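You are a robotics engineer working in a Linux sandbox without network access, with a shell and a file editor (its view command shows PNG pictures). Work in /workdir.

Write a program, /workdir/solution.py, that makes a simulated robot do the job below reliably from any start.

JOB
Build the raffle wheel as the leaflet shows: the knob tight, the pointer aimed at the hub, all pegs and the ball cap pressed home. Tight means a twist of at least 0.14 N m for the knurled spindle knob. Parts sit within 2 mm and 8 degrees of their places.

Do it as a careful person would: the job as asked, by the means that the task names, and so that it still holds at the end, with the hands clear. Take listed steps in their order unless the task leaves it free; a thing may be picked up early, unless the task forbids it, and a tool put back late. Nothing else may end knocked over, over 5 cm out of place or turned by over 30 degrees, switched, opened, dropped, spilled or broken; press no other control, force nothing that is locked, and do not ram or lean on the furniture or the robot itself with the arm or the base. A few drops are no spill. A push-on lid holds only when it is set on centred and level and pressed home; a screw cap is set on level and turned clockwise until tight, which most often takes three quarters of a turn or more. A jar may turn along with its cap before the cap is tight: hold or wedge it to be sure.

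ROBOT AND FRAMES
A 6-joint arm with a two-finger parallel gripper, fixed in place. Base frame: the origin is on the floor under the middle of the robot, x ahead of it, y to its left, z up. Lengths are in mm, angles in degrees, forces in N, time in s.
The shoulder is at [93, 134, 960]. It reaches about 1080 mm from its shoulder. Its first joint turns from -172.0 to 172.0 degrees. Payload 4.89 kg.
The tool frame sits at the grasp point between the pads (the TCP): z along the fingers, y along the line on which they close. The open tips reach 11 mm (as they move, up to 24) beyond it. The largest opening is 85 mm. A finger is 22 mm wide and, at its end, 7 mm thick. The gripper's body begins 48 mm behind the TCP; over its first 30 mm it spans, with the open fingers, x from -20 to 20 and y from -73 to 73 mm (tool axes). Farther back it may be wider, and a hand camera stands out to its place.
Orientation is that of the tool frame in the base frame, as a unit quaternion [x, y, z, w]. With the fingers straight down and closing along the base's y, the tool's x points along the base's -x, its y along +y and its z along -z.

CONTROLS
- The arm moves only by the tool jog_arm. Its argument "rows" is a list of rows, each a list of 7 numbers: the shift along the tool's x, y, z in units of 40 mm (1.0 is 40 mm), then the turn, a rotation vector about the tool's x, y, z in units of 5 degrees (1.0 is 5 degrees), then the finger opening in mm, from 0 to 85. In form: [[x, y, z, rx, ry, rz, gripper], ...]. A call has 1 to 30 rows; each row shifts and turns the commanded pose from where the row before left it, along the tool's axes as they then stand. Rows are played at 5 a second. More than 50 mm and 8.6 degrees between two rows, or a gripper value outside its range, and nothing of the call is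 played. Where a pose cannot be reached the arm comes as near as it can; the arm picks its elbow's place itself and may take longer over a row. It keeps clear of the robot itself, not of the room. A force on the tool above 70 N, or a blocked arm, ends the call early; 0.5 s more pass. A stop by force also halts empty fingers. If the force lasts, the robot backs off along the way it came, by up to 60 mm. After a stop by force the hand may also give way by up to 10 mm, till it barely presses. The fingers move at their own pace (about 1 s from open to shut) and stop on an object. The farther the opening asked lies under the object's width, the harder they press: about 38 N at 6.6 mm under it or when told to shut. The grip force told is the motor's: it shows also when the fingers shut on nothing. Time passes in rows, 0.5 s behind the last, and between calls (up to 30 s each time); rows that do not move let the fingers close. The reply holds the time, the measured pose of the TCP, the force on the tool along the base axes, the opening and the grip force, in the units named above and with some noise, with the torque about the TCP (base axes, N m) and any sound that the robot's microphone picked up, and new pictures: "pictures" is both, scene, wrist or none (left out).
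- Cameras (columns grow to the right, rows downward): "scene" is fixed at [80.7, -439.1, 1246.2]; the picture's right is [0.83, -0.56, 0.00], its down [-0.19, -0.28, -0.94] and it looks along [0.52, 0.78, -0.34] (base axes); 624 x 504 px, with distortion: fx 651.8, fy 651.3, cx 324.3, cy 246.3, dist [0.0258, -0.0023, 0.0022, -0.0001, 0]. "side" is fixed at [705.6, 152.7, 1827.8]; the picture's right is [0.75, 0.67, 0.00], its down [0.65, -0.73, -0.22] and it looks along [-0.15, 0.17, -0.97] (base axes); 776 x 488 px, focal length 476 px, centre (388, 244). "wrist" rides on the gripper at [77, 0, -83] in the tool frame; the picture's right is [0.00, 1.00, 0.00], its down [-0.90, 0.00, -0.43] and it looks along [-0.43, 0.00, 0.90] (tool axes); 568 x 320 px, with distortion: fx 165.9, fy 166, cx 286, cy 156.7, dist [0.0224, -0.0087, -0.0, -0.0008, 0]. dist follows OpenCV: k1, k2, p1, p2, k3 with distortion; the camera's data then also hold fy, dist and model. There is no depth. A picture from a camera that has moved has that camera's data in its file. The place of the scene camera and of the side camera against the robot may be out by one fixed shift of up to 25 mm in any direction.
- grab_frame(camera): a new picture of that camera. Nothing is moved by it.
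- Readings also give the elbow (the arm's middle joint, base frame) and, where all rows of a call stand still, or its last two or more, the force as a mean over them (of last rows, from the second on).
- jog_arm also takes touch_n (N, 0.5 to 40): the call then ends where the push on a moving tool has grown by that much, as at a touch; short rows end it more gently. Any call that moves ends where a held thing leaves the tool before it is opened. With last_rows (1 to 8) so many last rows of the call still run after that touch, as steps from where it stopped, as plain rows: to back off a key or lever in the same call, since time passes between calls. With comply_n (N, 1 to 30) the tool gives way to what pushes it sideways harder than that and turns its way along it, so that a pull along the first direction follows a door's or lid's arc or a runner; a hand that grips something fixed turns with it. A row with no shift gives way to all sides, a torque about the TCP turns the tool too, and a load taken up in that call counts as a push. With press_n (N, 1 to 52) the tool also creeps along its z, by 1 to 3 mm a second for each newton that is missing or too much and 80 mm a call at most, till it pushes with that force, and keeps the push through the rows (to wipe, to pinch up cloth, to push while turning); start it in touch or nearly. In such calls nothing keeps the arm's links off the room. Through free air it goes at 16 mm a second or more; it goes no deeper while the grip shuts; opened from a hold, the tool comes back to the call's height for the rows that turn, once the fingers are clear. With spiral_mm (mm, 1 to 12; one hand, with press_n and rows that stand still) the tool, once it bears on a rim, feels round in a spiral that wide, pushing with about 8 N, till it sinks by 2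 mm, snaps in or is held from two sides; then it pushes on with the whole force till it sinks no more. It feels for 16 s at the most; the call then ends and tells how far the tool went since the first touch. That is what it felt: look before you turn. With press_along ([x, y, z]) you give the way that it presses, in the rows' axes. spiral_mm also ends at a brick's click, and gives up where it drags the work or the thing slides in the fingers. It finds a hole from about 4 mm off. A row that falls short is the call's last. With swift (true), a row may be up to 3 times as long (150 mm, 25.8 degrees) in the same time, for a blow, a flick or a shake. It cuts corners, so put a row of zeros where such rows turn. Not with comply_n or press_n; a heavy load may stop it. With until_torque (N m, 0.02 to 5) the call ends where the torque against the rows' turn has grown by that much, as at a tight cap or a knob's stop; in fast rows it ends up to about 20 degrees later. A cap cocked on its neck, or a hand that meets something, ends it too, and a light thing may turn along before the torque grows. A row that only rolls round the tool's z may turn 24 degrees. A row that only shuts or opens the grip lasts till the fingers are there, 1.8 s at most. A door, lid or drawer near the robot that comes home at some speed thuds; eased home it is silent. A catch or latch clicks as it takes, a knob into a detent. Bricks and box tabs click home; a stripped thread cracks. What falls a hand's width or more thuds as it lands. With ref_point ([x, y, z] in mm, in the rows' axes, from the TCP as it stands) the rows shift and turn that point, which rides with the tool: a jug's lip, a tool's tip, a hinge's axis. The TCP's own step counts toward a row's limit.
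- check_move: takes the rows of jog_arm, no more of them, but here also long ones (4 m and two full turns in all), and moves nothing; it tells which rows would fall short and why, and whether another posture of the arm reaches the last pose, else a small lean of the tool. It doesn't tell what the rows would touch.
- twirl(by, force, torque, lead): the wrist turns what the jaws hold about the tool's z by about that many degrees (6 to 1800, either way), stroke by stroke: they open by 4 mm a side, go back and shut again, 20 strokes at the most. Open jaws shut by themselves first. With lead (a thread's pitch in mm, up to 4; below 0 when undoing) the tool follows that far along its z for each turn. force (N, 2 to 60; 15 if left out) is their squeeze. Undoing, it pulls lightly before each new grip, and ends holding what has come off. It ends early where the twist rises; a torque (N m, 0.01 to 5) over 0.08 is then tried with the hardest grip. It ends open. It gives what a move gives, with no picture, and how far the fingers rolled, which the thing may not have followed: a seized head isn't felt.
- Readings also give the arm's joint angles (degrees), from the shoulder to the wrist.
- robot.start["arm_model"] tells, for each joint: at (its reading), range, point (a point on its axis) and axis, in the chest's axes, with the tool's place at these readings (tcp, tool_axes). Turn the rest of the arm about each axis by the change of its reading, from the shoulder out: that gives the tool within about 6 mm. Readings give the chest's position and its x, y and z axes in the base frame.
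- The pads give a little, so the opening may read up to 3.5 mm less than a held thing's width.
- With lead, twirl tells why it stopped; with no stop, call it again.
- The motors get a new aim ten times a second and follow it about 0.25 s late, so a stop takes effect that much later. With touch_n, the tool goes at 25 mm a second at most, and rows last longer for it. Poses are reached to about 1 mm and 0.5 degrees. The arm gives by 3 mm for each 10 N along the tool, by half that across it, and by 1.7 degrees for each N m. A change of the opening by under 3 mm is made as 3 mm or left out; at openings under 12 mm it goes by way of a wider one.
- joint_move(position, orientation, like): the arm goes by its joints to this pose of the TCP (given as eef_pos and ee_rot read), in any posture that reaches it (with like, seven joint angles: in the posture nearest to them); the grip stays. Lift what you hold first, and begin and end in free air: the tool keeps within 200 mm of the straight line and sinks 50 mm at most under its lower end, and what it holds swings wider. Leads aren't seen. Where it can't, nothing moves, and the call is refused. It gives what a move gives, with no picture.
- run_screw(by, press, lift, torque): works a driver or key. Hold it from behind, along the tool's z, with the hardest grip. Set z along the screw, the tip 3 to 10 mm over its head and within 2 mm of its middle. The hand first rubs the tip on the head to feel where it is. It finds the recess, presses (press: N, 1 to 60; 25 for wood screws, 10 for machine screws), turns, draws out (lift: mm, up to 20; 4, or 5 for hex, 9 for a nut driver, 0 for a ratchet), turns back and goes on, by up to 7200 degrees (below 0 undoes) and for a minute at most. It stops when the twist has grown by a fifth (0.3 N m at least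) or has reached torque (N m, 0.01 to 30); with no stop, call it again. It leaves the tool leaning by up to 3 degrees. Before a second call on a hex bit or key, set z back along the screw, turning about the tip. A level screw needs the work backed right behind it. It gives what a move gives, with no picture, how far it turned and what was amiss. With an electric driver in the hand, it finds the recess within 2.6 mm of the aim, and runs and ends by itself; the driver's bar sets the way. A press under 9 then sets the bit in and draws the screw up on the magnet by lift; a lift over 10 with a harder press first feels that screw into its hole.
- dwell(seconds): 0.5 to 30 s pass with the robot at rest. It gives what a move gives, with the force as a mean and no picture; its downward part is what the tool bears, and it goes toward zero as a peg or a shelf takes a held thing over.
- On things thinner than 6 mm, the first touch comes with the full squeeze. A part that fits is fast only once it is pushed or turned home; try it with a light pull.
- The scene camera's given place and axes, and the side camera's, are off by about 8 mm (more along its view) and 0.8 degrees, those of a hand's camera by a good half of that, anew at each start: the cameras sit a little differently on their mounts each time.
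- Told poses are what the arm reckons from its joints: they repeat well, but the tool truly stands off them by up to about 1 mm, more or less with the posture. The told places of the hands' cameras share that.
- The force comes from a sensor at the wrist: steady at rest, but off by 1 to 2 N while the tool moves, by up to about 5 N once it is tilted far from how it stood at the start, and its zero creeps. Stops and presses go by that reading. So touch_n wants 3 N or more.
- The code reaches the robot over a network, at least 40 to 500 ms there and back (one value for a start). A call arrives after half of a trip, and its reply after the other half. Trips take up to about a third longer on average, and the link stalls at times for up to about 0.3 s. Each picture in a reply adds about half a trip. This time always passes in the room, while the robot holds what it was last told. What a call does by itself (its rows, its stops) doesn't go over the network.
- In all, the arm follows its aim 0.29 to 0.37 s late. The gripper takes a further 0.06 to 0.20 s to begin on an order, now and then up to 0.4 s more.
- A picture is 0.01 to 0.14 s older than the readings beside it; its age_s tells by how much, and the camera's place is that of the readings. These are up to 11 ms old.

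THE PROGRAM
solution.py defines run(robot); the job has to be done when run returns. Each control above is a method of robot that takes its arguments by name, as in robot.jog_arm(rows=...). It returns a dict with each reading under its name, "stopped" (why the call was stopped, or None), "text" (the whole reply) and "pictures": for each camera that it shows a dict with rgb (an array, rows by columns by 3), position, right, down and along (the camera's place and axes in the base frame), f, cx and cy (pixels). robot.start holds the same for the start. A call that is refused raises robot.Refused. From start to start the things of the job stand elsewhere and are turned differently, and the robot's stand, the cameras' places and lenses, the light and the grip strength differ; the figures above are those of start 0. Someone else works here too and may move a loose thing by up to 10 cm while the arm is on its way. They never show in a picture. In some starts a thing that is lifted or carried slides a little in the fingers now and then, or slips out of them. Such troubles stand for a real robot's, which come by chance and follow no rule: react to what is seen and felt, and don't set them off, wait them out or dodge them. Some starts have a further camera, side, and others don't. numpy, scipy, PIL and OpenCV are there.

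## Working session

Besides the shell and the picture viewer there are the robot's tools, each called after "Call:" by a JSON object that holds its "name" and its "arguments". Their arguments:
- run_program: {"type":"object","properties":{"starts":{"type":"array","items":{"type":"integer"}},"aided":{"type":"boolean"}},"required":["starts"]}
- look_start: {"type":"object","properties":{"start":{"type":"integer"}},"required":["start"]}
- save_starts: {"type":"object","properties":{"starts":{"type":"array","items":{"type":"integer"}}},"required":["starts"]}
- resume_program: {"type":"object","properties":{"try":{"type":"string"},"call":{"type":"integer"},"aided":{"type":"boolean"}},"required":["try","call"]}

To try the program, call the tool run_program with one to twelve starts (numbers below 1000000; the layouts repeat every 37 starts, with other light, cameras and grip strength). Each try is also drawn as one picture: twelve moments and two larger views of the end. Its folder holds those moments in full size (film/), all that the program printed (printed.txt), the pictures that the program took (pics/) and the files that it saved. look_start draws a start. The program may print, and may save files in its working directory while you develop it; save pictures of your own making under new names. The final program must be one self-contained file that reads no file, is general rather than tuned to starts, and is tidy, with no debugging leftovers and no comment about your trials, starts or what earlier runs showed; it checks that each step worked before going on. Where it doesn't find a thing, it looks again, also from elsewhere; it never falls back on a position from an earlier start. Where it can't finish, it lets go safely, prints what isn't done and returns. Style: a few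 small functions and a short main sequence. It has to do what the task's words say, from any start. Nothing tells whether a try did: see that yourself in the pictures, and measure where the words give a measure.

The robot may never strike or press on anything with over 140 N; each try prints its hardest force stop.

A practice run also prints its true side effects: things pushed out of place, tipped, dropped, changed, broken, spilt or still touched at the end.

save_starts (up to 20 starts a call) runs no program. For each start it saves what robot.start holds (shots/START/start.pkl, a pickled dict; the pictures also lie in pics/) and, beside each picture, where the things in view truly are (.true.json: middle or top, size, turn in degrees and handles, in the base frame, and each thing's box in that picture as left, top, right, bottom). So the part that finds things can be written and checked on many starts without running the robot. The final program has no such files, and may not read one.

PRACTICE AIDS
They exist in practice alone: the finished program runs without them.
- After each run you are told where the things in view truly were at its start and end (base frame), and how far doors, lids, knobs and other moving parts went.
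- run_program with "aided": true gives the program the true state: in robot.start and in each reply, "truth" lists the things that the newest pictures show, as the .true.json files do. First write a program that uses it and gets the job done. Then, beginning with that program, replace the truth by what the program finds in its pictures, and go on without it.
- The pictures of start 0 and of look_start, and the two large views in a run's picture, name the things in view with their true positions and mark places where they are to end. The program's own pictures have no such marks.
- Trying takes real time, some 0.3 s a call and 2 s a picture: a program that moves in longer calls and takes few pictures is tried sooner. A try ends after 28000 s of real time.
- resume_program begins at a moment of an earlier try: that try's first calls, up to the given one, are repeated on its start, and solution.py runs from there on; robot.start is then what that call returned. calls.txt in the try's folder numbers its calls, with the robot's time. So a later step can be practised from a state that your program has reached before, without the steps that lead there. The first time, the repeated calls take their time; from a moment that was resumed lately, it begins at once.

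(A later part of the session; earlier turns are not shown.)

```bash
cd /workdir && cat src/i_handle.py src/j_main.py
```

```text
# ---------------------------------------------------------------- picking up and laying down

def hide_others(bench, view, thing):
    """Masks what stands higher than a thing's foot and nearer to the camera, or on it."""
    eye = view.pose[:3, 3]
    for other in bench.things:
        if other.on is thing or other not in (thing, thing.on) and norm(other.middle - eye) < norm(thing.middle - eye):
            for solid in other.solids:
                if solid[:, 2].max() > thing.solids[0][:, 2].max() - 3:
                    view.hide(solid)
    return view


def refresh(bench, views, thing, freedom=RESTING):
    """Measures a thing anew where it was last seen."""
    views = [hide_others(bench, view, thing) for view in views]
    found = surest(fit(views, thing, reaches, freedom) for reaches in (NEAR, FAR))
    dbg("  refresh", thing.kind, found.score, found.middle - thing.middle, turn_between(thing.pose, found.pose))
    if min(found.score, fit(views[-1:], found, ()).score + 0.1) < 0.4:
        raise Setback(f"the {thing.kind} is not where it was")
    bench.move(thing, found.pose @ inv(thing.pose))


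def lower(arm, tool, force, stride):
    """Goes straight down to a pose, ending early at a touch; returns how far above the pose the tool is."""
    arm.follow([raised(tool, arm.pose[2, 3] - tool[2, 3] - 1.5), tool], stride, touch_n=force)
    return arm.pose[2, 3] - tool[2, 3]


def reach_for(arm, bench, part, plan):
    """Brings the open fingers round a part, measuring its place on the way; beside a flat one they touch down."""
    arm.opening, views = widest_opening(bench.relief(without=part), part.pose @ plan.grip, plan.width), []
    turn = 20 if part.lying or part.kind in SYMMETRY else FIXED
    for height, play in ((70, FIXED), (25, 0.5)):
        travel(arm, bench, raised(part.pose @ plan.grip, height), settle=0 if views else 6)
        views.append(arm.look())
        refresh(bench, views, part, (20, 20, play, FIXED, FIXED, turn))
    tool, hand = part.pose @ plan.grip, hand_points(arm.opening)
    gap = carry(tool, hand)[:, 2].min() - part.foot
    depth = gap + 3 if gap < 4 else 0
    if lower(arm, raised(tool, 5), 6, 5) > 2 or lower(arm, raised(tool, -depth), 4, 1.3) > depth + 2:
        raise Setback(f"the fingers met something on their way to the {part.kind}")
    if depth and arm.reply["stopped"]:
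        dbg("  touched", carry(arm.pose, hand)[:, 2].min() - part.foot, part.foot - bench.table)
        part.pose = raised(part.pose, np.clip(carry(arm.pose, hand)[:, 2].min() - part.foot, -1.5, 1.5))
        refresh(bench, views, part, (20, 20, FIXED, FIXED, FIXED, turn))


def holding(arm):
    return arm.held is not None and abs(arm.reply["width"] - arm.held_width) < 4


def check_hold(arm):
    if not holding(arm):
        raise Setback(f"the {arm.held.kind} is not in the fingers")


def take_hold(arm, bench, part, plan):
    reach_for(arm, bench, part, plan)
    arm.fingers(0)
    arm.held = Thing(part.kind, inv(arm.pose) @ part.pose)
    arm.held.pose[1, 3] = inv(plan.grip)[1, 3]  # the fingers centre it
    arm.taken_from, arm.held_width = part.pose, plan.width
    dbg("  grip", arm.reply["width"], arm.reply["force"], (arm.pose - part.pose @ plan.grip)[:3, 3])
    check_hold(arm)


def pick_up(arm, bench, part, plan):
    take_hold(arm, bench, part, plan)
    bench.things.remove(part)
    if part.foot < bench.table + 3:
        bench.vacated.append(part.middle)
    if not arm.shift(UP * 16, stride=5, touch_n=18):
        raise Setback(f"the {part.kind} did not come along")


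def let_go(arm, bench, placed=None):
    """Opens and rises; placed is the part as it now rests."""
    arm.fingers(max(widest_opening(bench.relief(), arm.pose, arm.held_width), arm.opening))
    arm.held = None
    bench.things += [placed] if placed else []
    arm.shift(UP * 8, UP * 30, stride=12)


def put_down(arm, bench, rest):
    tool = rest @ inv(arm.held.pose)
    travel(arm, bench, raised(tool, 14), settle=6)
    lower(arm, raised(tool, -1), 5, 2)
    check_hold(arm)
    let_go(arm, bench, Thing(arm.held.kind, rest))


# ---------------------------------------------------------------- building in

def look_past_load(arm):
    """Notes whether the part has slid in the fingers, and returns the picture with the part masked."""
    check_hold(arm)
    view = arm.look()
    from_hand = copy(view)
    from_hand.pose = inv(arm.pose) @ view.pose
    found = surest(fit([from_hand], arm.held, reaches, (1.5, FIXED, 1.5, FIXED, 3, FIXED)) for reaches in (NEAR, FAR))
    before, after = (from_hand.project(np.vstack(thing.solids)) for thing in (arm.held, found))
    dbg("  in hand", fit([from_hand], arm.held, ()).score, found.score, norm(after - before, axis=1).mean(), found.middle - arm.held.middle, turn_between(np.eye(4), found.pose @ inv(arm.held.pose))[1])
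    if norm(after - before, axis=1).mean() > 1 and found.score > max(fit([from_hand], arm.held, ()).score + 0.1, 0.4):
        arm.held = found
    for solid in arm.held.solids:
        view.hide(carry(arm.pose, solid))
    return view


def vantage(arm, bench, tool, point):
    """A tool pose shifted sideways to where the camera looks most steeply on a point, past hand and load."""
    view = look_past_load(arm)
    shifts = level_grid((0, 0, 0), 200, 20).reshape(-1, 3)
    marks = carry(arm.pose @ inv(tool), point + circle(12, 0) - shifts[:, None])
    hidden = 1 - sample(view.clear, view.project(marks)).mean(1)
    aslant = norm((tool @ inv(arm.pose) @ view.pose)[:2, 3] + shifts[:, :2] - point[:2], axis=1)
    tools = [pose(shift) @ tool for shift in shifts]
    cost = bench.relief(wary=True).cost(tools, arm.reply["width"], 20, arm.held)[0]
    return tools[np.argmin(cost + 3000 * hidden + aslant + 0.3 * norm(shifts, axis=1))]


def find_pin(bench, view, kind):
    """Measures the base by its outline, then more finely by the top of the spindle or the post."""
    base = bench.one("base")
    refresh(bench, [deepcopy(view)], base)
    pin = surest(fit([view], Thing(kind, pose(shift) @ base.pose), NEAR, SLIDING) for shift in level_grid((0, 0, 0), 1.5, 1.5).reshape(-1, 3))
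    dbg("  pin", pin.score, (pin.pose - base.pose)[:3, 3])
    if pin.score > 0.35:
        bench.move(base, pin.pose @ inv(base.pose))


def line_up(arm, bench, holder, seat):
    """Measures the seat and holds the part just over it; returns the tool's pose for the part at home."""
    kind = arm.held.kind
    pin = None if kind == "peg" else "post" if SEATS[kind][0] else "spindle"
    entry = SOLIDS[pin][-1][:, 2].max() - seat[2, 3] if pin else SHANK  # how far up the part meets its seat

    def tool():
        return holder.pose @ seat @ inv(arm.held.pose)

    home = (holder.pose @ seat)[:3, 3]
    travel(arm, bench, vantage(arm, bench, raised(tool(), bench.table + 95 - home[2]), home + UP * entry), settle=6)
    view = look_past_load(arm)
    if pin:
        find_pin(bench, view, pin)
    else:
        refresh(bench, [view], holder, ROCKING)
    travel(arm, bench, raised(tool(), entry + 8), settle=6, guarded=True)
    views = [view, look_past_load(arm)]
    if not pin:
        refresh(bench, views, holder, ROCKING)
    return tool()


def slides_on(arm, tool):
    """Lowers a loose part; the knob only goes as far as the thread lets it."""
    for force in (5, 9):
        short = lower(arm, raised(tool, -2), force + 3 * (arm.held.kind == "wheel"), 2.5)
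        dbg("   slide", force, short - 2, arm.reply["force"])
        if short < (12 if arm.held.kind == "knob" else 4.2):
            return True
    return False


def snaps_in(arm, tool):
    """Presses a peg or the cap, harder if it has gone in part of the way."""
    arm.heard = ""
    for force in (8, 20, 40):
        short = lower(arm, raised(tool, -6 - 0.3 * force), force, 1.5) - 6 - 0.3 * force
        dbg("   press", force, short, arm.heard, arm.reply["force"])
        if "snap" in arm.heard or short > (7.5 if force < 10 else 4.2):
            break
    return "snap" in arm.heard


def tighten(arm):
    for _ in range(6):
        arm.reply = arm.robot.twirl(by=720, force=15, torque=0.2, lead=1.25)
        dbg("   twirl", arm.reply["stopped"], arm.pose[:3, 3])
        if "torque asked" in str(arm.reply["stopped"]):
            return
    raise Setback("the knob did not get tight")


def feel_home(arm, bench, holder, seat):
    """Takes the held part home; where it catches, it is lifted off and tried a little to each side."""
    goes_home, step = (snaps_in, 1.2) if arm.held.kind in PUSH_FITS else (slides_on, 0.6)
    for distance, angle in [(0, 0), *product([step], (0, 180, 60, 240, 120, 300))]:
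        tool = line_up(arm, bench, holder, seat)
        height = arm.pose[2, 3]
        aim = pose(carry(level(yaw=heading(tool[:, 1]) + 90 + angle), (distance, 0, 0))) @ tool
        is_home = goes_home(arm, aim)
        dbg("   try", distance, angle, is_home, (arm.pose - aim)[:3, 3], arm.reply["force"])
        check_hold(arm)
        if is_home:
            return
        arm.shift(UP * (height - arm.pose[2, 3]), stride=6)
    raise Setback(f"the {arm.held.kind} did not go home")


def confirm(arm, bench, part):
    """Looks whether a loose-fitting part sits on its pin, as the base may have been shifted at the last moment."""
    view = arm.look()
    seen, base = fit([view], part), fit([hide_others(bench, view, part.on)], part.on)
    dbg("  confirm", seen.score, base.score, (seen.pose - base.pose @ pose(SEATS[part.kind]))[:3, 3], turn_between(part.pose, seen.pose)[2])
    if min(seen.score, base.score) < 0.3 or apart(seen.pose, base.pose @ pose(SEATS[part.kind])) > 6:
        part.on = None
        raise Setback(f"the {part.kind} was not seen in its place")


def build_in(arm, bench, holder, seat):
    kind = arm.held.kind
    feel_home(arm, bench, holder, seat)
    if kind == "knob":
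        tighten(arm)
    part = Thing(kind, holder.pose @ seat, on=holder)
    let_go(arm, bench, part)
    if kind not in ("knob", *PUSH_FITS):
        confirm(arm, bench, part)


def make_room_for_pointer(arm, bench):
    """Turns the wheel by a peg, if need be, till the pointer's tongue fits between two pegs."""
    base, wheel = bench.one("base"), bench.one("wheel")
    for _ in range(3):
        refresh(bench, [look_at(arm, bench, wheel.middle)], wheel, ROCKING)
        error = wrap(heading(base.pose[:, 0]) - heading(wheel.pose[:, 0]), 30)
        dbg("  wheel off by", error)
        if abs(error) < 7:
            return
        motion = about(wheel.middle, np.r_[0, 0, 0, 0, 0, error])
        peg = min(bench.all("peg"), key=lambda peg: abs(norm(peg.middle - SHOULDER) - 600))
        plan = best_grip(arm, bench.relief(without=peg), peg, motion @ peg.pose[None])
        if plan.cost < np.inf:
            reach_for(arm, bench, peg, plan)
            arm.fingers(plan.width + 2)
            arm.follow([motion @ arm.pose], 1.5, touch_n=8)
            arm.shift(UP * 40, stride=6)
            bench.move(wheel, motion)
    raise Setback("a peg stands in the pointer's way")


def advance(arm, bench, kind):
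    """Builds in one part of a kind, or lays it where it can be gripped for that. Lying pegs get the easiest holes."""
    if kind == "pointer":
        make_room_for_pointer(arm, bench)
    holder, seats = homes(bench, kind)
    loose = sorted((part for part in bench.all(kind) if not part.built_in), key=lambda part: (not part.lying, -part.score))
    for part in loose:
        plan = best_grip(arm, bench.relief(without=part), part, holder.pose @ seats, kind == "knob")
        dbg(kind, part.middle, part.lying, "cost", plan.cost)
        if plan.cost < np.inf:
            pick_up(arm, bench, part, plan)
            return build_in(arm, bench, holder, inv(holder.pose) @ plan.goal)
        plan = best_stopover(arm, bench, part, holder.pose @ seats)
        dbg(" stopover", plan.cost)
        if plan.cost < np.inf:
            pick_up(arm, bench, part, plan)
            return put_down(arm, bench, plan.goal)
    raise Setback(f"the {kind} cannot be gripped" if loose else f"no {kind} was found")


# ---------------------------------------------------------------- the job

def free_hand(arm, bench):
    """Lays down what the hand holds, and rises."""
    try:
        if holding(arm):
            return put_down(arm, bench, arm.taken_from)
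    except Setback as setback:
        print(f"Could not lay the part down: {setback}")
    let_go(arm, bench)


def run(robot):
    arm, bench = Arm(robot), Bench()
    setbacks, surveyed = 0, False
    while bench.steps_left() and setbacks < 4:
        try:
            if not arm.errors.any():
                get_bearings(arm, bench, setbacks)
            if not surveyed:
                survey(arm, bench, setbacks)
                surveyed = True
            advance(arm, bench, bench.steps_left()[0])
        except (Setback, robot.Refused) as setback:
            print(f"Setback: {setback}")
            dbg("SETBACK", setback)
            setbacks, surveyed = setbacks + 1, False
            free_hand(arm, bench)
    arm.shift(UP * 60)
    print(f"Not done: {', '.join(bench.steps_left())}" if bench.steps_left() else "The raffle wheel is built.")
```

Call:
{"name": "run_program", "arguments": {"starts": [106,107,108,109,110,111,112,113,114,115,116,117], "aided": true}}

```text
start 106: the program ran to its end; ended at 937 s after 440 calls; force stops 0; side effects: none; picture: runs/015_start106/film.png
truly, at the start (base frame, mm): raffle wheel base middle [700.0, -134.0, 790.0], turned -135.0 degrees; brass thrust collar middle [531.0, -19.0, 755.0], turned -54.0 degrees; number wheel middle [927.0, 151.0, 766.0], turned -148.0 degrees; blue fibre washer middle [462.0, -80.0, 752.0], turned -138.0 degrees; green pillar middle [446.0, -526.0, 765.0], turned -138.0 degrees; brass pointer middle [486.0, -225.0, 755.0], turned 84.0 degrees; knurled spindle knob middle [356.0, -285.0, 760.0], turned 110.0 degrees; wheel peg middle [565.0, -274.0, 756.0], turned 51.0 degrees; wheel peg middle [525.0, -337.0, 772.0], turned -135.0 degrees; wheel peg middle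 [385.0, -324.0, 756.0], turned 70.0 degrees; wheel peg middle [380.0, -392.0, 756.0], turned 157.0 degrees; wheel peg middle [593.0, -292.0, 756.0], turned 105.0 degrees; wheel peg middle [557.0, -369.0, 772.0], turned -135.0 degrees; wheel peg middle [525.0, -402.0, 772.0], turned -135.0 degrees; wheel peg middle [492.0, -434.0, 772.0], turned -135.0 degrees; wheel peg middle [622.0, -369.0, 772.0], turned -135.0 degrees
truly, at the end (base frame, mm): raffle wheel base middle [700.0, -134.0, 790.0], turned -135.0 degrees; brass thrust collar middle [718.0, -116.0, 776.0], turned -36.0 degrees; number wheel middle [717.0, -116.0, 797.0], turned 167.0 degrees; blue fibre washer middle [717.0, -116.0, 815.0], turned -23.0 degrees; green pillar middle [446.0, -526.0, 765.0], turned -138.0 degrees; brass pointer middle [486.0, -225.0, 755.0], turned 84.0 degrees; knurled spindle knob middle [718.0, -117.0, 829.0], turned -176.0 degrees; wheel peg middle [531.0, -19.0, 756.0], turned 92.0 degrees; wheel peg middle [524.0, -338.0, 772.0], turned -135.0 degrees; wheel peg middle [385.0, -324.0, 756.0], turned 70.0 degrees; wheel peg middle [407.0, -401.0, 756.0], turned 64.0 degrees; wheel peg middle [358.0, -284.0, 756.0], turned -36.0 degrees; wheel peg middle [556.0, -370.0, 772.0], turned -135.0 degrees; wheel peg middle [524.0, -403.0, 772.0], turned -135.0 degrees; wheel peg middle [491.0, -436.0, 772.0], turned -135.0 degrees; wheel peg middle [621.0, -370.0, 772.0], turned -135.0 degrees
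Setback: no washer was found
Setback: the base was not found
Setback: the peg did not go home
Setback: the peg did not go home
Not done: peg, peg, peg, peg, peg, peg, peg, peg, peg, peg, peg, peg, pillar, pointer, cap
cpu 138

start 107: the program ran to its end; ended at 1447 s after 614 calls; force stops 0; side effects: none; picture: runs/015_start107/film.png
truly, at the start (base frame, mm): raffle wheel base middle [621.0, -139.0, 790.0], turned 179.0 degrees; brass thrust collar middle [544.0, -402.0, 755.0], turned -150.0 degrees; number wheel middle [643.0, 178.0, 766.0], turned -109.0 degrees; blue fibre washer middle [654.0, -561.0, 752.0], turned -100.0 degrees; green pillar middle [486.0, -479.0, 765.0], turned -34.0 degrees; brass pointer middle [625.0, -384.0, 755.0], turned -113.0 degrees; knurled spindle knob middle [584.0, -319.0, 760.0], turned 70.0 degrees; wheel peg middle [709.0, -321.0, 772.0], turned -90.0 degrees; wheel peg middle [709.0, -367.0, 772.0], turned -90.0 degrees; wheel peg middle [709.0, -413.0, 772.0], turned -90.0 degrees; wheel peg middle [644.0, -481.0, 756.0], turned -108.0 degrees; wheel peg middle [755.0, -321.0, 772.0], turned -90.0 degrees; wheel peg middle [755.0, -367.0, 772.0], turned -90.0 degrees; wheel peg middle [755.0, -413.0, 772.0], turned -90.0 degrees; wheel peg middle [732.0, -594.0, 756.0], turned 64.0 degrees; wheel peg middle [801.0, -321.0, 772.0], turned -90.0 degrees
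truly, at the end (base frame, mm): raffle wheel base middle [620.0, -139.0, 790.0], turned 179.0 degrees; brass thrust collar middle [646.0, -139.0, 776.0], turned -78.0 degrees; number wheel middle [646.0, -139.0, 797.0], turned 169.0 degrees; blue fibre washer middle [646.0, -139.0, 815.0], turned -1.0 degrees; green pillar middle [486.0, -479.0, 765.0], turned -34.0 degrees; brass pointer middle [625.0, -384.0, 755.0], turned -113.0 degrees; knurled spindle knob middle [645.0, -139.0, 829.0], turned -133.0 degrees; wheel peg middle [709.0, -321.0, 772.0], turned -90.0 degrees; wheel peg middle [709.0, -367.0, 772.0], turned -90.0 degrees; wheel peg middle [709.0, -413.0, 772.0], turned -90.0 degrees; wheel peg middle [661.0, -440.0, 756.0], turned -25.0 degrees; wheel peg middle [755.0, -321.0, 772.0], turned -90.0 degrees; wheel peg middle [755.0, -367.0, 772.0], turned -90.0 degrees; wheel peg middle [755.0, -413.0, 772.0], turned -90.0 degrees; wheel peg middle [644.0, 177.0, 756.0], turned -115.0 degrees; wheel peg middle [801.0, -321.0, 772.0], turned -90.0 degrees
Setback: the peg did not go home
Setback: the peg did not go home
Setback: the peg did not go home
Setback: the peg did not go home
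Not done: peg, peg, peg, peg, peg, peg, peg, peg, peg, peg, peg, peg, pillar, pointer, cap
cpu 157

start 108: the program ran to its end; ended at 1167 s after 496 calls; force stops 0; side effects: none; picture: runs/015_start108/film.png
truly, at the start (base frame, mm): raffle wheel base middle [400.0, 490.0, 790.0], turned 0.0 degrees; brass thrust collar middle [851.0, 324.0, 755.0], turned -125.0 degrees; number wheel middle [42.0, 456.0, 766.0], turned 33.0 degrees; blue fibre washer middle [840.0, 465.0, 752.0], turned 135.0 degrees; green pillar middle [342.0, 322.0, 765.0], turned 51.0 degrees; brass pointer middle [633.0, 331.0, 755.0], turned 90.0 degrees; knurled spindle knob middle [753.0, 366.0, 760.0], turned -176.0 degrees; wheel peg middle [621.0, 509.0, 772.0], turned 0.0 degrees; wheel peg middle [667.0, 422.0, 756.0], turned -35.0 degrees; wheel peg middle [741.0, 432.0, 756.0], turned 143.0 degrees; wheel peg middle [762.0, 468.0, 756.0], turned 7.0 degrees; wheel peg middle [621.0, 555.0, 772.0], turned 0.0 degrees; wheel peg middle [667.0, 555.0, 772.0], turned 0.0 degrees; wheel peg middle [713.0, 555.0, 772.0], turned 0.0 degrees; wheel peg middle [817.0, 529.0, 756.0], turned -89.0 degrees; wheel peg middle [621.0, 601.0, 772.0], turned 0.0 degrees
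truly, at the end (base frame, mm): raffle wheel base middle [400.0, 489.0, 790.0], turned 0.0 degrees; brass thrust collar middle [375.0, 490.0, 776.0], turned -43.0 degrees; number wheel middle [375.0, 490.0, 797.0], turned 28.0 degrees; blue fibre washer middle [375.0, 490.0, 815.0], turned 160.0 degrees; green pillar middle [342.0, 322.0, 765.0], turned 51.0 degrees; brass pointer middle [633.0, 331.0, 755.0], turned 90.0 degrees; knurled spindle knob middle [375.0, 489.0, 829.0], turned -122.0 degrees; wheel peg middle [621.0, 509.0, 772.0], turned 0.0 degrees; wheel peg middle [634.0, 441.0, 756.0], turned -123.0 degrees; wheel peg middle [741.0, 432.0, 756.0], turned 143.0 degrees; wheel peg middle [762.0, 468.0, 756.0], turned 7.0 degrees; wheel peg middle [621.0, 555.0, 772.0], turned 0.0 degrees; wheel peg middle [667.0, 555.0, 772.0], turned 0.0 degrees; wheel peg middle [713.0, 555.0, 772.0], turned 0.0 degrees; wheel peg middle [817.0, 529.0, 756.0], turned -89.0 degrees; wheel peg middle [621.0, 601.0, 772.0], turned 0.0 degrees
Setback: the peg did not go home
Setback: the base was not found
Setback: the peg did not go home
Setback: the peg did not go home
Not done: peg, peg, peg, peg, peg, peg, peg, peg, peg, peg, peg, peg, pillar, pointer, cap
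cpu 102

start 109: the program ran to its end; ended at 1214 s after 591 calls; force stops 0; side effects: none; picture: runs/015_start109/film.png
truly, at the start (base frame, mm): raffle wheel base middle [500.0, 440.0, 790.0], turned 0.0 degrees; brass thrust collar middle [939.0, 285.0, 755.0], turned 16.0 degrees; number wheel middle [114.0, 378.0, 766.0], turned 105.0 degrees; blue fibre washer middle [484.0, 257.0, 752.0], turned -71.0 degrees; green pillar middle [620.0, 253.0, 765.0], turned 141.0 degrees; brass pointer middle [848.0, 355.0, 755.0], turned 37.0 degrees; knurled spindle knob middle [797.0, 257.0, 760.0], turned -72.0 degrees; wheel peg middle [721.0, 459.0, 772.0], turned 0.0 degrees; wheel peg middle [784.0, 388.0, 756.0], turned -66.0 degrees; wheel peg middle [848.0, 414.0, 756.0], turned -93.0 degrees; wheel peg middle [962.0, 489.0, 756.0], turned 12.0 degrees; wheel peg middle [691.0, 533.0, 756.0], turned 91.0 degrees; wheel peg middle [767.0, 505.0, 772.0], turned 0.0 degrees; wheel peg middle [813.0, 505.0, 772.0], turned 0.0 degrees; wheel peg middle [977.0, 413.0, 756.0], turned 40.0 degrees; wheel peg middle [721.0, 551.0, 772.0], turned 0.0 degrees
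truly, at the end (base frame, mm): raffle wheel base middle [501.0, 440.0, 790.0], turned 0.0 degrees; brass thrust collar middle [475.0, 441.0, 776.0], turned 115.0 degrees; number wheel middle [476.0, 441.0, 797.0], turned 107.0 degrees; blue fibre washer middle [476.0, 441.0, 815.0], turned -99.0 degrees; green pillar middle [620.0, 253.0, 765.0], turned 141.0 degrees; brass pointer middle [848.0, 355.0, 755.0], turned 37.0 degrees; knurled spindle knob middle [476.0, 440.0, 829.0], turned -37.0 degrees; wheel peg middle [721.0, 459.0, 772.0], turned 0.0 degrees; wheel peg middle [521.0, 528.0, 801.0], turned -38.0 degrees; wheel peg middle [797.0, 273.0, 756.0], turned 177.0 degrees; wheel peg middle [562.0, 395.0, 801.0], turned -88.0 degrees; wheel peg middle [691.0, 533.0, 756.0], turned 91.0 degrees; wheel peg middle [767.0, 505.0, 772.0], turned 0.0 degrees; wheel peg middle [813.0, 505.0, 772.0], turned 0.0 degrees; wheel peg middle [968.0, 405.0, 756.0], turned -51.0 degrees; wheel peg middle [721.0, 551.0, 772.0], turned 0.0 degrees
Setback: the collar is not where it was
Setback: the peg did not go home
Setback: the peg did not go home
Setback: the peg did not go home
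Not done: peg, peg, peg, peg, peg, peg, peg, peg, peg, peg, pillar, pointer, cap
cpu 160

start 110: the program ran to its end; ended at 1385 s after 668 calls; force stops 1, the hardest at 70 N; side effects: none; picture: runs/015_start110/film.png
truly, at the start (base frame, mm): raffle wheel base middle [358.0, 389.0, 790.0], turned -164.0 degrees; brass thrust collar middle [690.0, 272.0, 755.0], turned 68.0 degrees; number wheel middle [14.0, 426.0, 766.0], turned -172.0 degrees; blue fibre washer middle [715.0, 393.0, 752.0], turned -26.0 degrees; green pillar middle [878.0, 385.0, 765.0], turned -49.0 degrees; brass pointer middle [635.0, 358.0, 755.0], turned -28.0 degrees; knurled spindle knob middle [750.0, 255.0, 760.0], turned 87.0 degrees; wheel peg middle [626.0, 458.0, 772.0], turned 0.0 degrees; wheel peg middle [672.0, 457.0, 772.0], turned 0.0 degrees; wheel peg middle [718.0, 457.0, 772.0], turned 0.0 degrees; wheel peg middle [706.0, 331.0, 756.0], turned 155.0 degrees; wheel peg middle [577.0, 509.0, 756.0], turned 98.0 degrees; wheel peg middle [672.0, 503.0, 772.0], turned 0.0 degrees; wheel peg middle [718.0, 503.0, 772.0], turned 0.0 degrees; wheel peg middle [873.0, 500.0, 756.0], turned -11.0 degrees; wheel peg middle [627.0, 550.0, 772.0], turned 0.0 degrees
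truly, at the end (base frame, mm): raffle wheel base middle [359.0, 390.0, 790.0], turned -164.0 degrees; brass thrust collar middle [382.0, 396.0, 776.0], turned 79.0 degrees; number wheel middle [382.0, 396.0, 797.0], turned 139.0 degrees; blue fibre washer middle [382.0, 396.0, 815.0], turned -53.0 degrees; green pillar middle [878.0, 385.0, 765.0], turned -49.0 degrees; brass pointer middle [635.0, 358.0, 755.0], turned -28.0 degrees; knurled spindle knob middle [383.0, 397.0, 829.0], turned 133.0 degrees; wheel peg middle [622.0, 457.0, 772.0], turned 0.0 degrees; wheel peg middle [668.0, 457.0, 772.0], turned 0.0 degrees; wheel peg middle [702.0, 356.0, 756.0], turned 5.0 degrees; wheel peg middle [376.0, 494.0, 801.0], turned 153.0 degrees; wheel peg middle [284.0, 390.0, 801.0], turned 123.0 degrees; wheel peg middle [668.0, 503.0, 772.0], turned 0.0 degrees; wheel peg middle [714.0, 502.0, 772.0], turned 0.0 degrees; wheel peg middle [437.0, 315.0, 801.0], turned -12.0 degrees; wheel peg middle [623.0, 549.0, 772.0], turned 0.0 degrees
Setback: the peg did not go home
Setback: the peg did not go home
Setback: the peg did not go home
Setback: the peg did not go home
Not done: peg, peg, peg, peg, peg, peg, peg, peg, peg, pillar, pointer, cap
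cpu 162

start 111: the program ran to its end; ended at 210 s after 145 calls; force stops 0; side effects: none; picture: runs/015_start111/film.png
truly, at the start (base frame, mm): raffle wheel base middle [429.0, 404.0, 790.0], turned -6.0 degrees; brass thrust collar middle [838.0, 333.0, 755.0], turned 17.0 degrees; number wheel middle [89.0, 437.0, 766.0], turned 177.0 degrees; blue fibre washer middle [959.0, 376.0, 752.0], turned 106.0 degrees; green pillar middle [642.0, 309.0, 765.0], turned -67.0 degrees; brass pointer middle [719.0, 363.0, 755.0], turned -122.0 degrees; knurled spindle knob middle [799.0, 270.0, 760.0], turned 173.0 degrees; wheel peg middle [670.0, 419.0, 756.0], turned 161.0 degrees; wheel peg middle [741.0, 301.0, 756.0], turned 95.0 degrees; wheel peg middle [763.0, 459.0, 772.0], turned 0.0 degrees; wheel peg middle [924.0, 449.0, 756.0], turned -37.0 degrees; wheel peg middle [671.0, 505.0, 772.0], turned 0.0 degrees; wheel peg middle [717.0, 505.0, 772.0], turned 0.0 degrees; wheel peg middle [763.0, 505.0, 772.0], turned 0.0 degrees; wheel peg middle [852.0, 444.0, 756.0], turned -84.0 degrees; wheel peg middle [636.0, 540.0, 756.0], turned -136.0 degrees
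truly, at the end (base frame, mm): raffle wheel base middle [429.0, 404.0, 790.0], turned -6.0 degrees; brass thrust collar middle [838.0, 333.0, 755.0], turned 17.0 degrees; number wheel middle [89.0, 437.0, 766.0], turned 177.0 degrees; blue fibre washer middle [959.0, 376.0, 752.0], turned 106.0 degrees; green pillar middle [642.0, 309.0, 765.0], turned -67.0 degrees; brass pointer middle [719.0, 363.0, 755.0], turned -122.0 degrees; knurled spindle knob middle [799.0, 270.0, 760.0], turned 173.0 degrees; wheel peg middle [670.0, 419.0, 756.0], turned 161.0 degrees; wheel peg middle [741.0, 301.0, 756.0], turned 95.0 degrees; wheel peg middle [763.0, 459.0, 772.0], turned 0.0 degrees; wheel peg middle [924.0, 449.0, 756.0], turned -37.0 degrees; wheel peg middle [671.0, 505.0, 772.0], turned 0.0 degrees; wheel peg middle [717.0, 505.0, 772.0], turned 0.0 degrees; wheel peg middle [763.0, 505.0, 772.0], turned 0.0 degrees; wheel peg middle [852.0, 444.0, 756.0], turned -84.0 degrees; wheel peg middle [636.0, 540.0, 756.0], turned -136.0 degrees
Setback: the pictures of the wheel do not agree
Setback: the pictures of the wheel do not agree
Setback: the pictures of the wheel do not agree
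Setback: the pictures of the wheel do not agree
Not done: collar, wheel, washer, knob, peg, peg, peg, peg, peg, peg, peg, peg, peg, peg, peg, peg, pillar, pointer, cap
cpu 31

start 112: the program ran to its end; ended at 1210 s after 630 calls; force stops 0; side effects: none; picture: runs/015_start112/film.png
truly, at the start (base frame, mm): raffle wheel base middle [450.0, 440.0, 790.0], turned 0.0 degrees; brass thrust collar middle [836.0, 312.0, 755.0], turned -158.0 degrees; number wheel middle [54.0, 427.0, 766.0], turned -103.0 degrees; blue fibre washer middle [542.0, 253.0, 752.0], turned 122.0 degrees; green pillar middle [676.0, 369.0, 765.0], turned 86.0 degrees; brass pointer middle [703.0, 305.0, 755.0], turned -81.0 degrees; knurled spindle knob middle [818.0, 391.0, 760.0], turned 61.0 degrees; wheel peg middle [632.0, 428.0, 756.0], turned -87.0 degrees; wheel peg middle [717.0, 459.0, 772.0], turned 0.0 degrees; wheel peg middle [734.0, 403.0, 756.0], turned 142.0 degrees; wheel peg middle [912.0, 395.0, 756.0], turned 21.0 degrees; wheel peg middle [671.0, 505.0, 772.0], turned 0.0 degrees; wheel peg middle [717.0, 505.0, 772.0], turned 0.0 degrees; wheel peg middle [763.0, 505.0, 772.0], turned 0.0 degrees; wheel peg middle [897.0, 477.0, 756.0], turned -46.0 degrees; wheel peg middle [671.0, 551.0, 772.0], turned 0.0 degrees
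truly, at the end (base frame, mm): raffle wheel base middle [449.0, 440.0, 790.0], turned 0.0 degrees; brass thrust collar middle [424.0, 440.0, 776.0], turned -92.0 degrees; number wheel middle [424.0, 439.0, 797.0], turned 166.0 degrees; blue fibre washer middle [424.0, 439.0, 815.0], turned -179.0 degrees; green pillar middle [676.0, 369.0, 765.0], turned 86.0 degrees; brass pointer middle [703.0, 305.0, 755.0], turned -81.0 degrees; knurled spindle knob middle [424.0, 440.0, 829.0], turned 110.0 degrees; wheel peg middle [632.0, 428.0, 756.0], turned -87.0 degrees; wheel peg middle [717.0, 459.0, 772.0], turned 0.0 degrees; wheel peg middle [749.0, 392.0, 756.0], turned 57.0 degrees; wheel peg middle [426.0, 341.0, 801.0], turned -69.0 degrees; wheel peg middle [671.0, 505.0, 772.0], turned 0.0 degrees; wheel peg middle [717.0, 505.0, 772.0], turned 0.0 degrees; wheel peg middle [763.0, 505.0, 772.0], turned 0.0 degrees; wheel peg middle [807.0, 397.0, 756.0], turned -134.0 degrees; wheel peg middle [671.0, 551.0, 772.0], turned 0.0 degrees
Setback: the fingers met something on their way to the peg
Setback: the peg did not go home
Setback: the peg did not go home
Setback: the peg did not go home
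Not done: peg, peg, peg, peg, peg, peg, peg, peg, peg, peg, peg, pillar, pointer, cap
cpu 150

start 113: the program ran to its end; ended at 1599 s after 620 calls; force stops 0; side effects: none; picture: runs/015_start113/film.png
truly, at the start (base frame, mm): raffle wheel base middle [429.0, 423.0, 790.0], turned -4.0 degrees; brass thrust collar middle [750.0, 239.0, 755.0], turned 33.0 degrees; number wheel middle [37.0, 395.0, 766.0], turned 55.0 degrees; blue fibre washer middle [655.0, 298.0, 752.0], turned -65.0 degrees; green pillar middle [736.0, 312.0, 765.0], turned -105.0 degrees; brass pointer middle [794.0, 310.0, 755.0], turned 26.0 degrees; knurled spindle knob middle [644.0, 381.0, 760.0], turned 30.0 degrees; wheel peg middle [630.0, 440.0, 756.0], turned 46.0 degrees; wheel peg middle [717.0, 459.0, 772.0], turned 0.0 degrees; wheel peg middle [763.0, 459.0, 772.0], turned 0.0 degrees; wheel peg middle [856.0, 370.0, 756.0], turned -81.0 degrees; wheel peg middle [634.0, 533.0, 756.0], turned 86.0 degrees; wheel peg middle [717.0, 505.0, 772.0], turned 0.0 degrees; wheel peg middle [763.0, 505.0, 772.0], turned 0.0 degrees; wheel peg middle [855.0, 455.0, 756.0], turned 96.0 degrees; wheel peg middle [671.0, 551.0, 772.0], turned 0.0 degrees
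truly, at the end (base frame, mm): raffle wheel base middle [429.0, 423.0, 790.0], turned -4.0 degrees; brass thrust collar middle [404.0, 424.0, 776.0], turned 111.0 degrees; number wheel middle [404.0, 424.0, 797.0], turned -33.0 degrees; blue fibre washer middle [404.0, 424.0, 815.0], turned -16.0 degrees; green pillar middle [744.0, 381.0, 765.0], turned -107.0 degrees; brass pointer middle [794.0, 310.0, 755.0], turned 26.0 degrees; knurled spindle knob middle [404.0, 425.0, 829.0], turned 75.0 degrees; wheel peg middle [331.0, 359.0, 801.0], turned -83.0 degrees; wheel peg middle [719.0, 459.0, 772.0], turned 0.0 degrees; wheel peg middle [765.0, 459.0, 772.0], turned 0.0 degrees; wheel peg middle [374.0, 331.0, 801.0], turned -66.0 degrees; wheel peg middle [477.0, 489.0, 801.0], turned 0.0 degrees; wheel peg middle [719.0, 505.0, 772.0], turned 0.0 degrees; wheel peg middle [765.0, 505.0, 772.0], turned 0.0 degrees; wheel peg middle [855.0, 361.0, 756.0], turned -173.0 degrees; wheel peg middle [674.0, 551.0, 772.0], turned 0.0 degrees
Setback: the peg did not go home
Setback: the peg did not go home
Setback: the fingers met something on their way to the peg
Setback: the peg did not go home
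Not done: peg, peg, peg, peg, peg, peg, peg, peg, pillar, pointer, cap
cpu 206

start 114: the program ran to its end; ended at 1305 s after 539 calls; force stops 0; side effects: none; picture: runs/015_start114/film.png
truly, at the start (base frame, mm): raffle wheel base middle [600.0, -490.0, 790.0], turned 180.0 degrees; brass thrust collar middle [455.0, -300.0, 755.0], turned 136.0 degrees; number wheel middle [900.0, -418.0, 766.0], turned 171.0 degrees; blue fibre washer middle [597.0, -289.0, 752.0], turned -162.0 degrees; green pillar middle [713.0, -329.0, 765.0], turned 0.0 degrees; brass pointer middle [344.0, -324.0, 755.0], turned -35.0 degrees; knurled spindle knob middle [266.0, -350.0, 760.0], turned -137.0 degrees; wheel peg middle [398.0, -473.0, 756.0], turned -18.0 degrees; wheel peg middle [333.0, -509.0, 772.0], turned -180.0 degrees; wheel peg middle [287.0, -509.0, 772.0], turned -180.0 degrees; wheel peg middle [251.0, -414.0, 756.0], turned -31.0 degrees; wheel peg middle [379.0, -555.0, 772.0], turned -180.0 degrees; wheel peg middle [333.0, -555.0, 772.0], turned -180.0 degrees; wheel peg middle [287.0, -555.0, 772.0], turned -180.0 degrees; wheel peg middle [241.0, -555.0, 772.0], turned -180.0 degrees; wheel peg middle [420.0, -580.0, 756.0], turned -95.0 degrees
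truly, at the end (base frame, mm): raffle wheel base middle [602.0, -490.0, 790.0], turned 180.0 degrees; brass thrust collar middle [627.0, -491.0, 776.0], turned 130.0 degrees; number wheel middle [627.0, -490.0, 797.0], turned -121.0 degrees; blue fibre washer middle [627.0, -490.0, 815.0], turned 171.0 degrees; green pillar middle [713.0, -329.0, 765.0], turned 0.0 degrees; brass pointer middle [344.0, -324.0, 755.0], turned -35.0 degrees; knurled spindle knob middle [627.0, -490.0, 829.0], turned -155.0 degrees; wheel peg middle [374.0, -462.0, 756.0], turned 73.0 degrees; wheel peg middle [333.0, -510.0, 772.0], turned 180.0 degrees; wheel peg middle [287.0, -509.0, 772.0], turned 180.0 degrees; wheel peg middle [603.0, -395.0, 801.0], turned 166.0 degrees; wheel peg middle [379.0, -556.0, 772.0], turned 180.0 degrees; wheel peg middle [333.0, -556.0, 772.0], turned 180.0 degrees; wheel peg middle [287.0, -555.0, 772.0], turned 180.0 degrees; wheel peg middle [241.0, -555.0, 772.0], turned 180.0 degrees; wheel peg middle [597.0, -288.0, 756.0], turned 176.0 degrees
Setback: the collar did not go home
Setback: the peg did not go home
Setback: the peg is not where it was
Setback: the peg did not go home
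Not done: peg, peg, peg, peg, peg, peg, peg, peg, peg, peg, peg, pillar, pointer, cap
cpu 155

start 115: the program ran to its end; ended at 1441 s after 604 calls; force stops 0; side effects: none; picture: runs/015_start115/film.png
truly, at the start (base frame, mm): raffle wheel base middle [343.0, 361.0, 790.0], turned -177.0 degrees; brass thrust collar middle [778.0, 259.0, 755.0], turned -90.0 degrees; number wheel middle [10.0, 425.0, 766.0], turned -6.0 degrees; blue fibre washer middle [733.0, 343.0, 752.0], turned -72.0 degrees; green pillar middle [561.0, 269.0, 765.0], turned -45.0 degrees; brass pointer middle [642.0, 309.0, 755.0], turned 167.0 degrees; knurled spindle knob middle [700.0, 251.0, 760.0], turned 43.0 degrees; wheel peg middle [574.0, 426.0, 756.0], turned 71.0 degrees; wheel peg middle [547.0, 317.0, 756.0], turned -21.0 degrees; wheel peg middle [594.0, 374.0, 756.0], turned 124.0 degrees; wheel peg middle [801.0, 402.0, 756.0], turned 80.0 degrees; wheel peg middle [621.0, 505.0, 772.0], turned 0.0 degrees; wheel peg middle [667.0, 505.0, 772.0], turned 0.0 degrees; wheel peg middle [713.0, 505.0, 772.0], turned 0.0 degrees; wheel peg middle [863.0, 514.0, 756.0], turned -155.0 degrees; wheel peg middle [548.0, 493.0, 756.0], turned 127.0 degrees
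truly, at the end (base frame, mm): raffle wheel base middle [343.0, 360.0, 790.0], turned -177.0 degrees; brass thrust collar middle [369.0, 361.0, 776.0], turned -68.0 degrees; number wheel middle [369.0, 361.0, 797.0], turned -12.0 degrees; blue fibre washer middle [369.0, 361.0, 815.0], turned -72.0 degrees; green pillar middle [561.0, 269.0, 765.0], turned -45.0 degrees; brass pointer middle [642.0, 309.0, 755.0], turned 167.0 degrees; knurled spindle knob middle [368.0, 361.0, 829.0], turned 21.0 degrees; wheel peg middle [570.0, 417.0, 756.0], turned 161.0 degrees; wheel peg middle [547.0, 317.0, 756.0], turned -21.0 degrees; wheel peg middle [594.0, 374.0, 756.0], turned 124.0 degrees; wheel peg middle [801.0, 402.0, 756.0], turned 80.0 degrees; wheel peg middle [621.0, 505.0, 772.0], turned 0.0 degrees; wheel peg middle [667.0, 505.0, 772.0], turned 0.0 degrees; wheel peg middle [713.0, 505.0, 772.0], turned 0.0 degrees; wheel peg middle [678.0, 255.0, 756.0], turned 73.0 degrees; wheel peg middle [556.0, 487.0, 756.0], turned 34.0 degrees
Setback: the peg did not go home
Setback: the peg did not go home
Setback: the peg did not go home
Setback: the peg did not go home
Not done: peg, peg, peg, peg, peg, peg, peg, peg, peg, peg, peg, peg, pillar, pointer, cap
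cpu 157

start 116: the program ran to its end; ended at 436 s after 243 calls; force stops 0; side effects: none; picture: runs/015_start116/film.png
truly, at the start (base frame, mm): raffle wheel base middle [600.0, -474.0, 790.0], turned 179.0 degrees; brass thrust collar middle [293.0, -343.0, 755.0], turned -145.0 degrees; number wheel middle [939.0, -431.0, 766.0], turned -161.0 degrees; blue fibre washer middle [210.0, -317.0, 752.0], turned -121.0 degrees; green pillar middle [553.0, -299.0, 765.0], turned 39.0 degrees; brass pointer middle [365.0, -406.0, 755.0], turned -164.0 degrees; knurled spindle knob middle [204.0, -409.0, 760.0], turned 179.0 degrees; wheel peg middle [379.0, -509.0, 772.0], turned -180.0 degrees; wheel peg middle [333.0, -509.0, 772.0], turned -180.0 degrees; wheel peg middle [287.0, -423.0, 756.0], turned 142.0 degrees; wheel peg middle [146.0, -390.0, 756.0], turned -174.0 degrees; wheel peg middle [379.0, -555.0, 772.0], turned -180.0 degrees; wheel peg middle [333.0, -555.0, 772.0], turned -180.0 degrees; wheel peg middle [287.0, -555.0, 772.0], turned -180.0 degrees; wheel peg middle [241.0, -555.0, 772.0], turned -180.0 degrees; wheel peg middle [379.0, -601.0, 772.0], turned -180.0 degrees
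truly, at the end (base frame, mm): raffle wheel base middle [600.0, -474.0, 790.0], turned 179.0 degrees; brass thrust collar middle [625.0, -474.0, 776.0], turned -75.0 degrees; number wheel middle [625.0, -475.0, 797.0], turned 177.0 degrees; blue fibre washer middle [210.0, -317.0, 752.0], turned -121.0 degrees; green pillar middle [553.0, -299.0, 765.0], turned 39.0 degrees; brass pointer middle [365.0, -406.0, 755.0], turned -164.0 degrees; knurled spindle knob middle [204.0, -409.0, 760.0], turned 179.0 degrees; wheel peg middle [379.0, -509.0, 772.0], turned -180.0 degrees; wheel peg middle [333.0, -509.0, 772.0], turned -180.0 degrees; wheel peg middle [287.0, -423.0, 756.0], turned 142.0 degrees; wheel peg middle [146.0, -390.0, 756.0], turned -174.0 degrees; wheel peg middle [379.0, -555.0, 772.0], turned -180.0 degrees; wheel peg middle [333.0, -555.0, 772.0], turned -180.0 degrees; wheel peg middle [287.0, -555.0, 772.0], turned -180.0 degrees; wheel peg middle [241.0, -555.0, 772.0], turned -180.0 degrees; wheel peg middle [379.0, -601.0, 772.0], turned -180.0 degrees
Setback: the wheel was not seen in its place
Setback: the washer cannot be gripped
Setback: the washer cannot be gripped
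Setback: the washer cannot be gripped
Not done: washer, knob, peg, peg, peg, peg, peg, peg, peg, peg, peg, peg, peg, peg, pillar, pointer, cap
cpu 111

start 117: the program ran to its end; ended at 1544 s after 685 calls; force stops 1, the hardest at 70 N; side effects: none; picture: runs/015_start117/film.png
truly, at the start (base frame, mm): raffle wheel base middle [500.0, 440.0, 790.0], turned 0.0 degrees; brass thrust collar middle [703.0, 327.0, 755.0], turned -125.0 degrees; number wheel middle [161.0, 395.0, 766.0], turned 21.0 degrees; blue fibre washer middle [949.0, 370.0, 752.0], turned -36.0 degrees; green pillar middle [600.0, 271.0, 765.0], turned 44.0 degrees; brass pointer middle [743.0, 383.0, 755.0], turned -177.0 degrees; knurled spindle knob middle [772.0, 289.0, 760.0], turned -23.0 degrees; wheel peg middle [721.0, 459.0, 772.0], turned 0.0 degrees; wheel peg middle [767.0, 459.0, 772.0], turned 0.0 degrees; wheel peg middle [803.0, 398.0, 756.0], turned 111.0 degrees; wheel peg middle [820.0, 303.0, 756.0], turned -90.0 degrees; wheel peg middle [721.0, 505.0, 772.0], turned 0.0 degrees; wheel peg middle [767.0, 505.0, 772.0], turned 0.0 degrees; wheel peg middle [813.0, 505.0, 772.0], turned 0.0 degrees; wheel peg middle [873.0, 385.0, 756.0], turned 46.0 degrees; wheel peg middle [721.0, 551.0, 772.0], turned 0.0 degrees
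truly, at the end (base frame, mm): raffle wheel base middle [500.0, 439.0, 790.0], turned 0.0 degrees; brass thrust collar middle [475.0, 438.0, 776.0], turned -63.0 degrees; number wheel middle [475.0, 438.0, 797.0], turned 27.0 degrees; blue fibre washer middle [475.0, 438.0, 815.0], turned -80.0 degrees; green pillar middle [600.0, 271.0, 765.0], turned 44.0 degrees; brass pointer middle [743.0, 383.0, 755.0], turned -177.0 degrees; knurled spindle knob middle [475.0, 439.0, 829.0], turned 13.0 degrees; wheel peg middle [721.0, 459.0, 772.0], turned 0.0 degrees; wheel peg middle [767.0, 459.0, 772.0], turned 0.0 degrees; wheel peg middle [568.0, 407.0, 801.0], turned 85.0 degrees; wheel peg middle [540.0, 365.0, 801.0], turned -78.0 degrees; wheel peg middle [721.0, 505.0, 772.0], turned 0.0 degrees; wheel peg middle [767.0, 505.0, 772.0], turned 0.0 degrees; wheel peg middle [813.0, 505.0, 772.0], turned 0.0 degrees; wheel peg middle [401.0, 373.0, 801.0], turned 106.0 degrees; wheel peg middle [721.0, 551.0, 772.0], turned 0.0 degrees
Setback: the peg did not go home
Setback: the peg did not go home
Setback: the peg did not go home
Setback: the peg did not go home
Not done: peg, peg, peg, peg, peg, peg, peg, peg, peg, pillar, pointer, cap
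cpu 141
```

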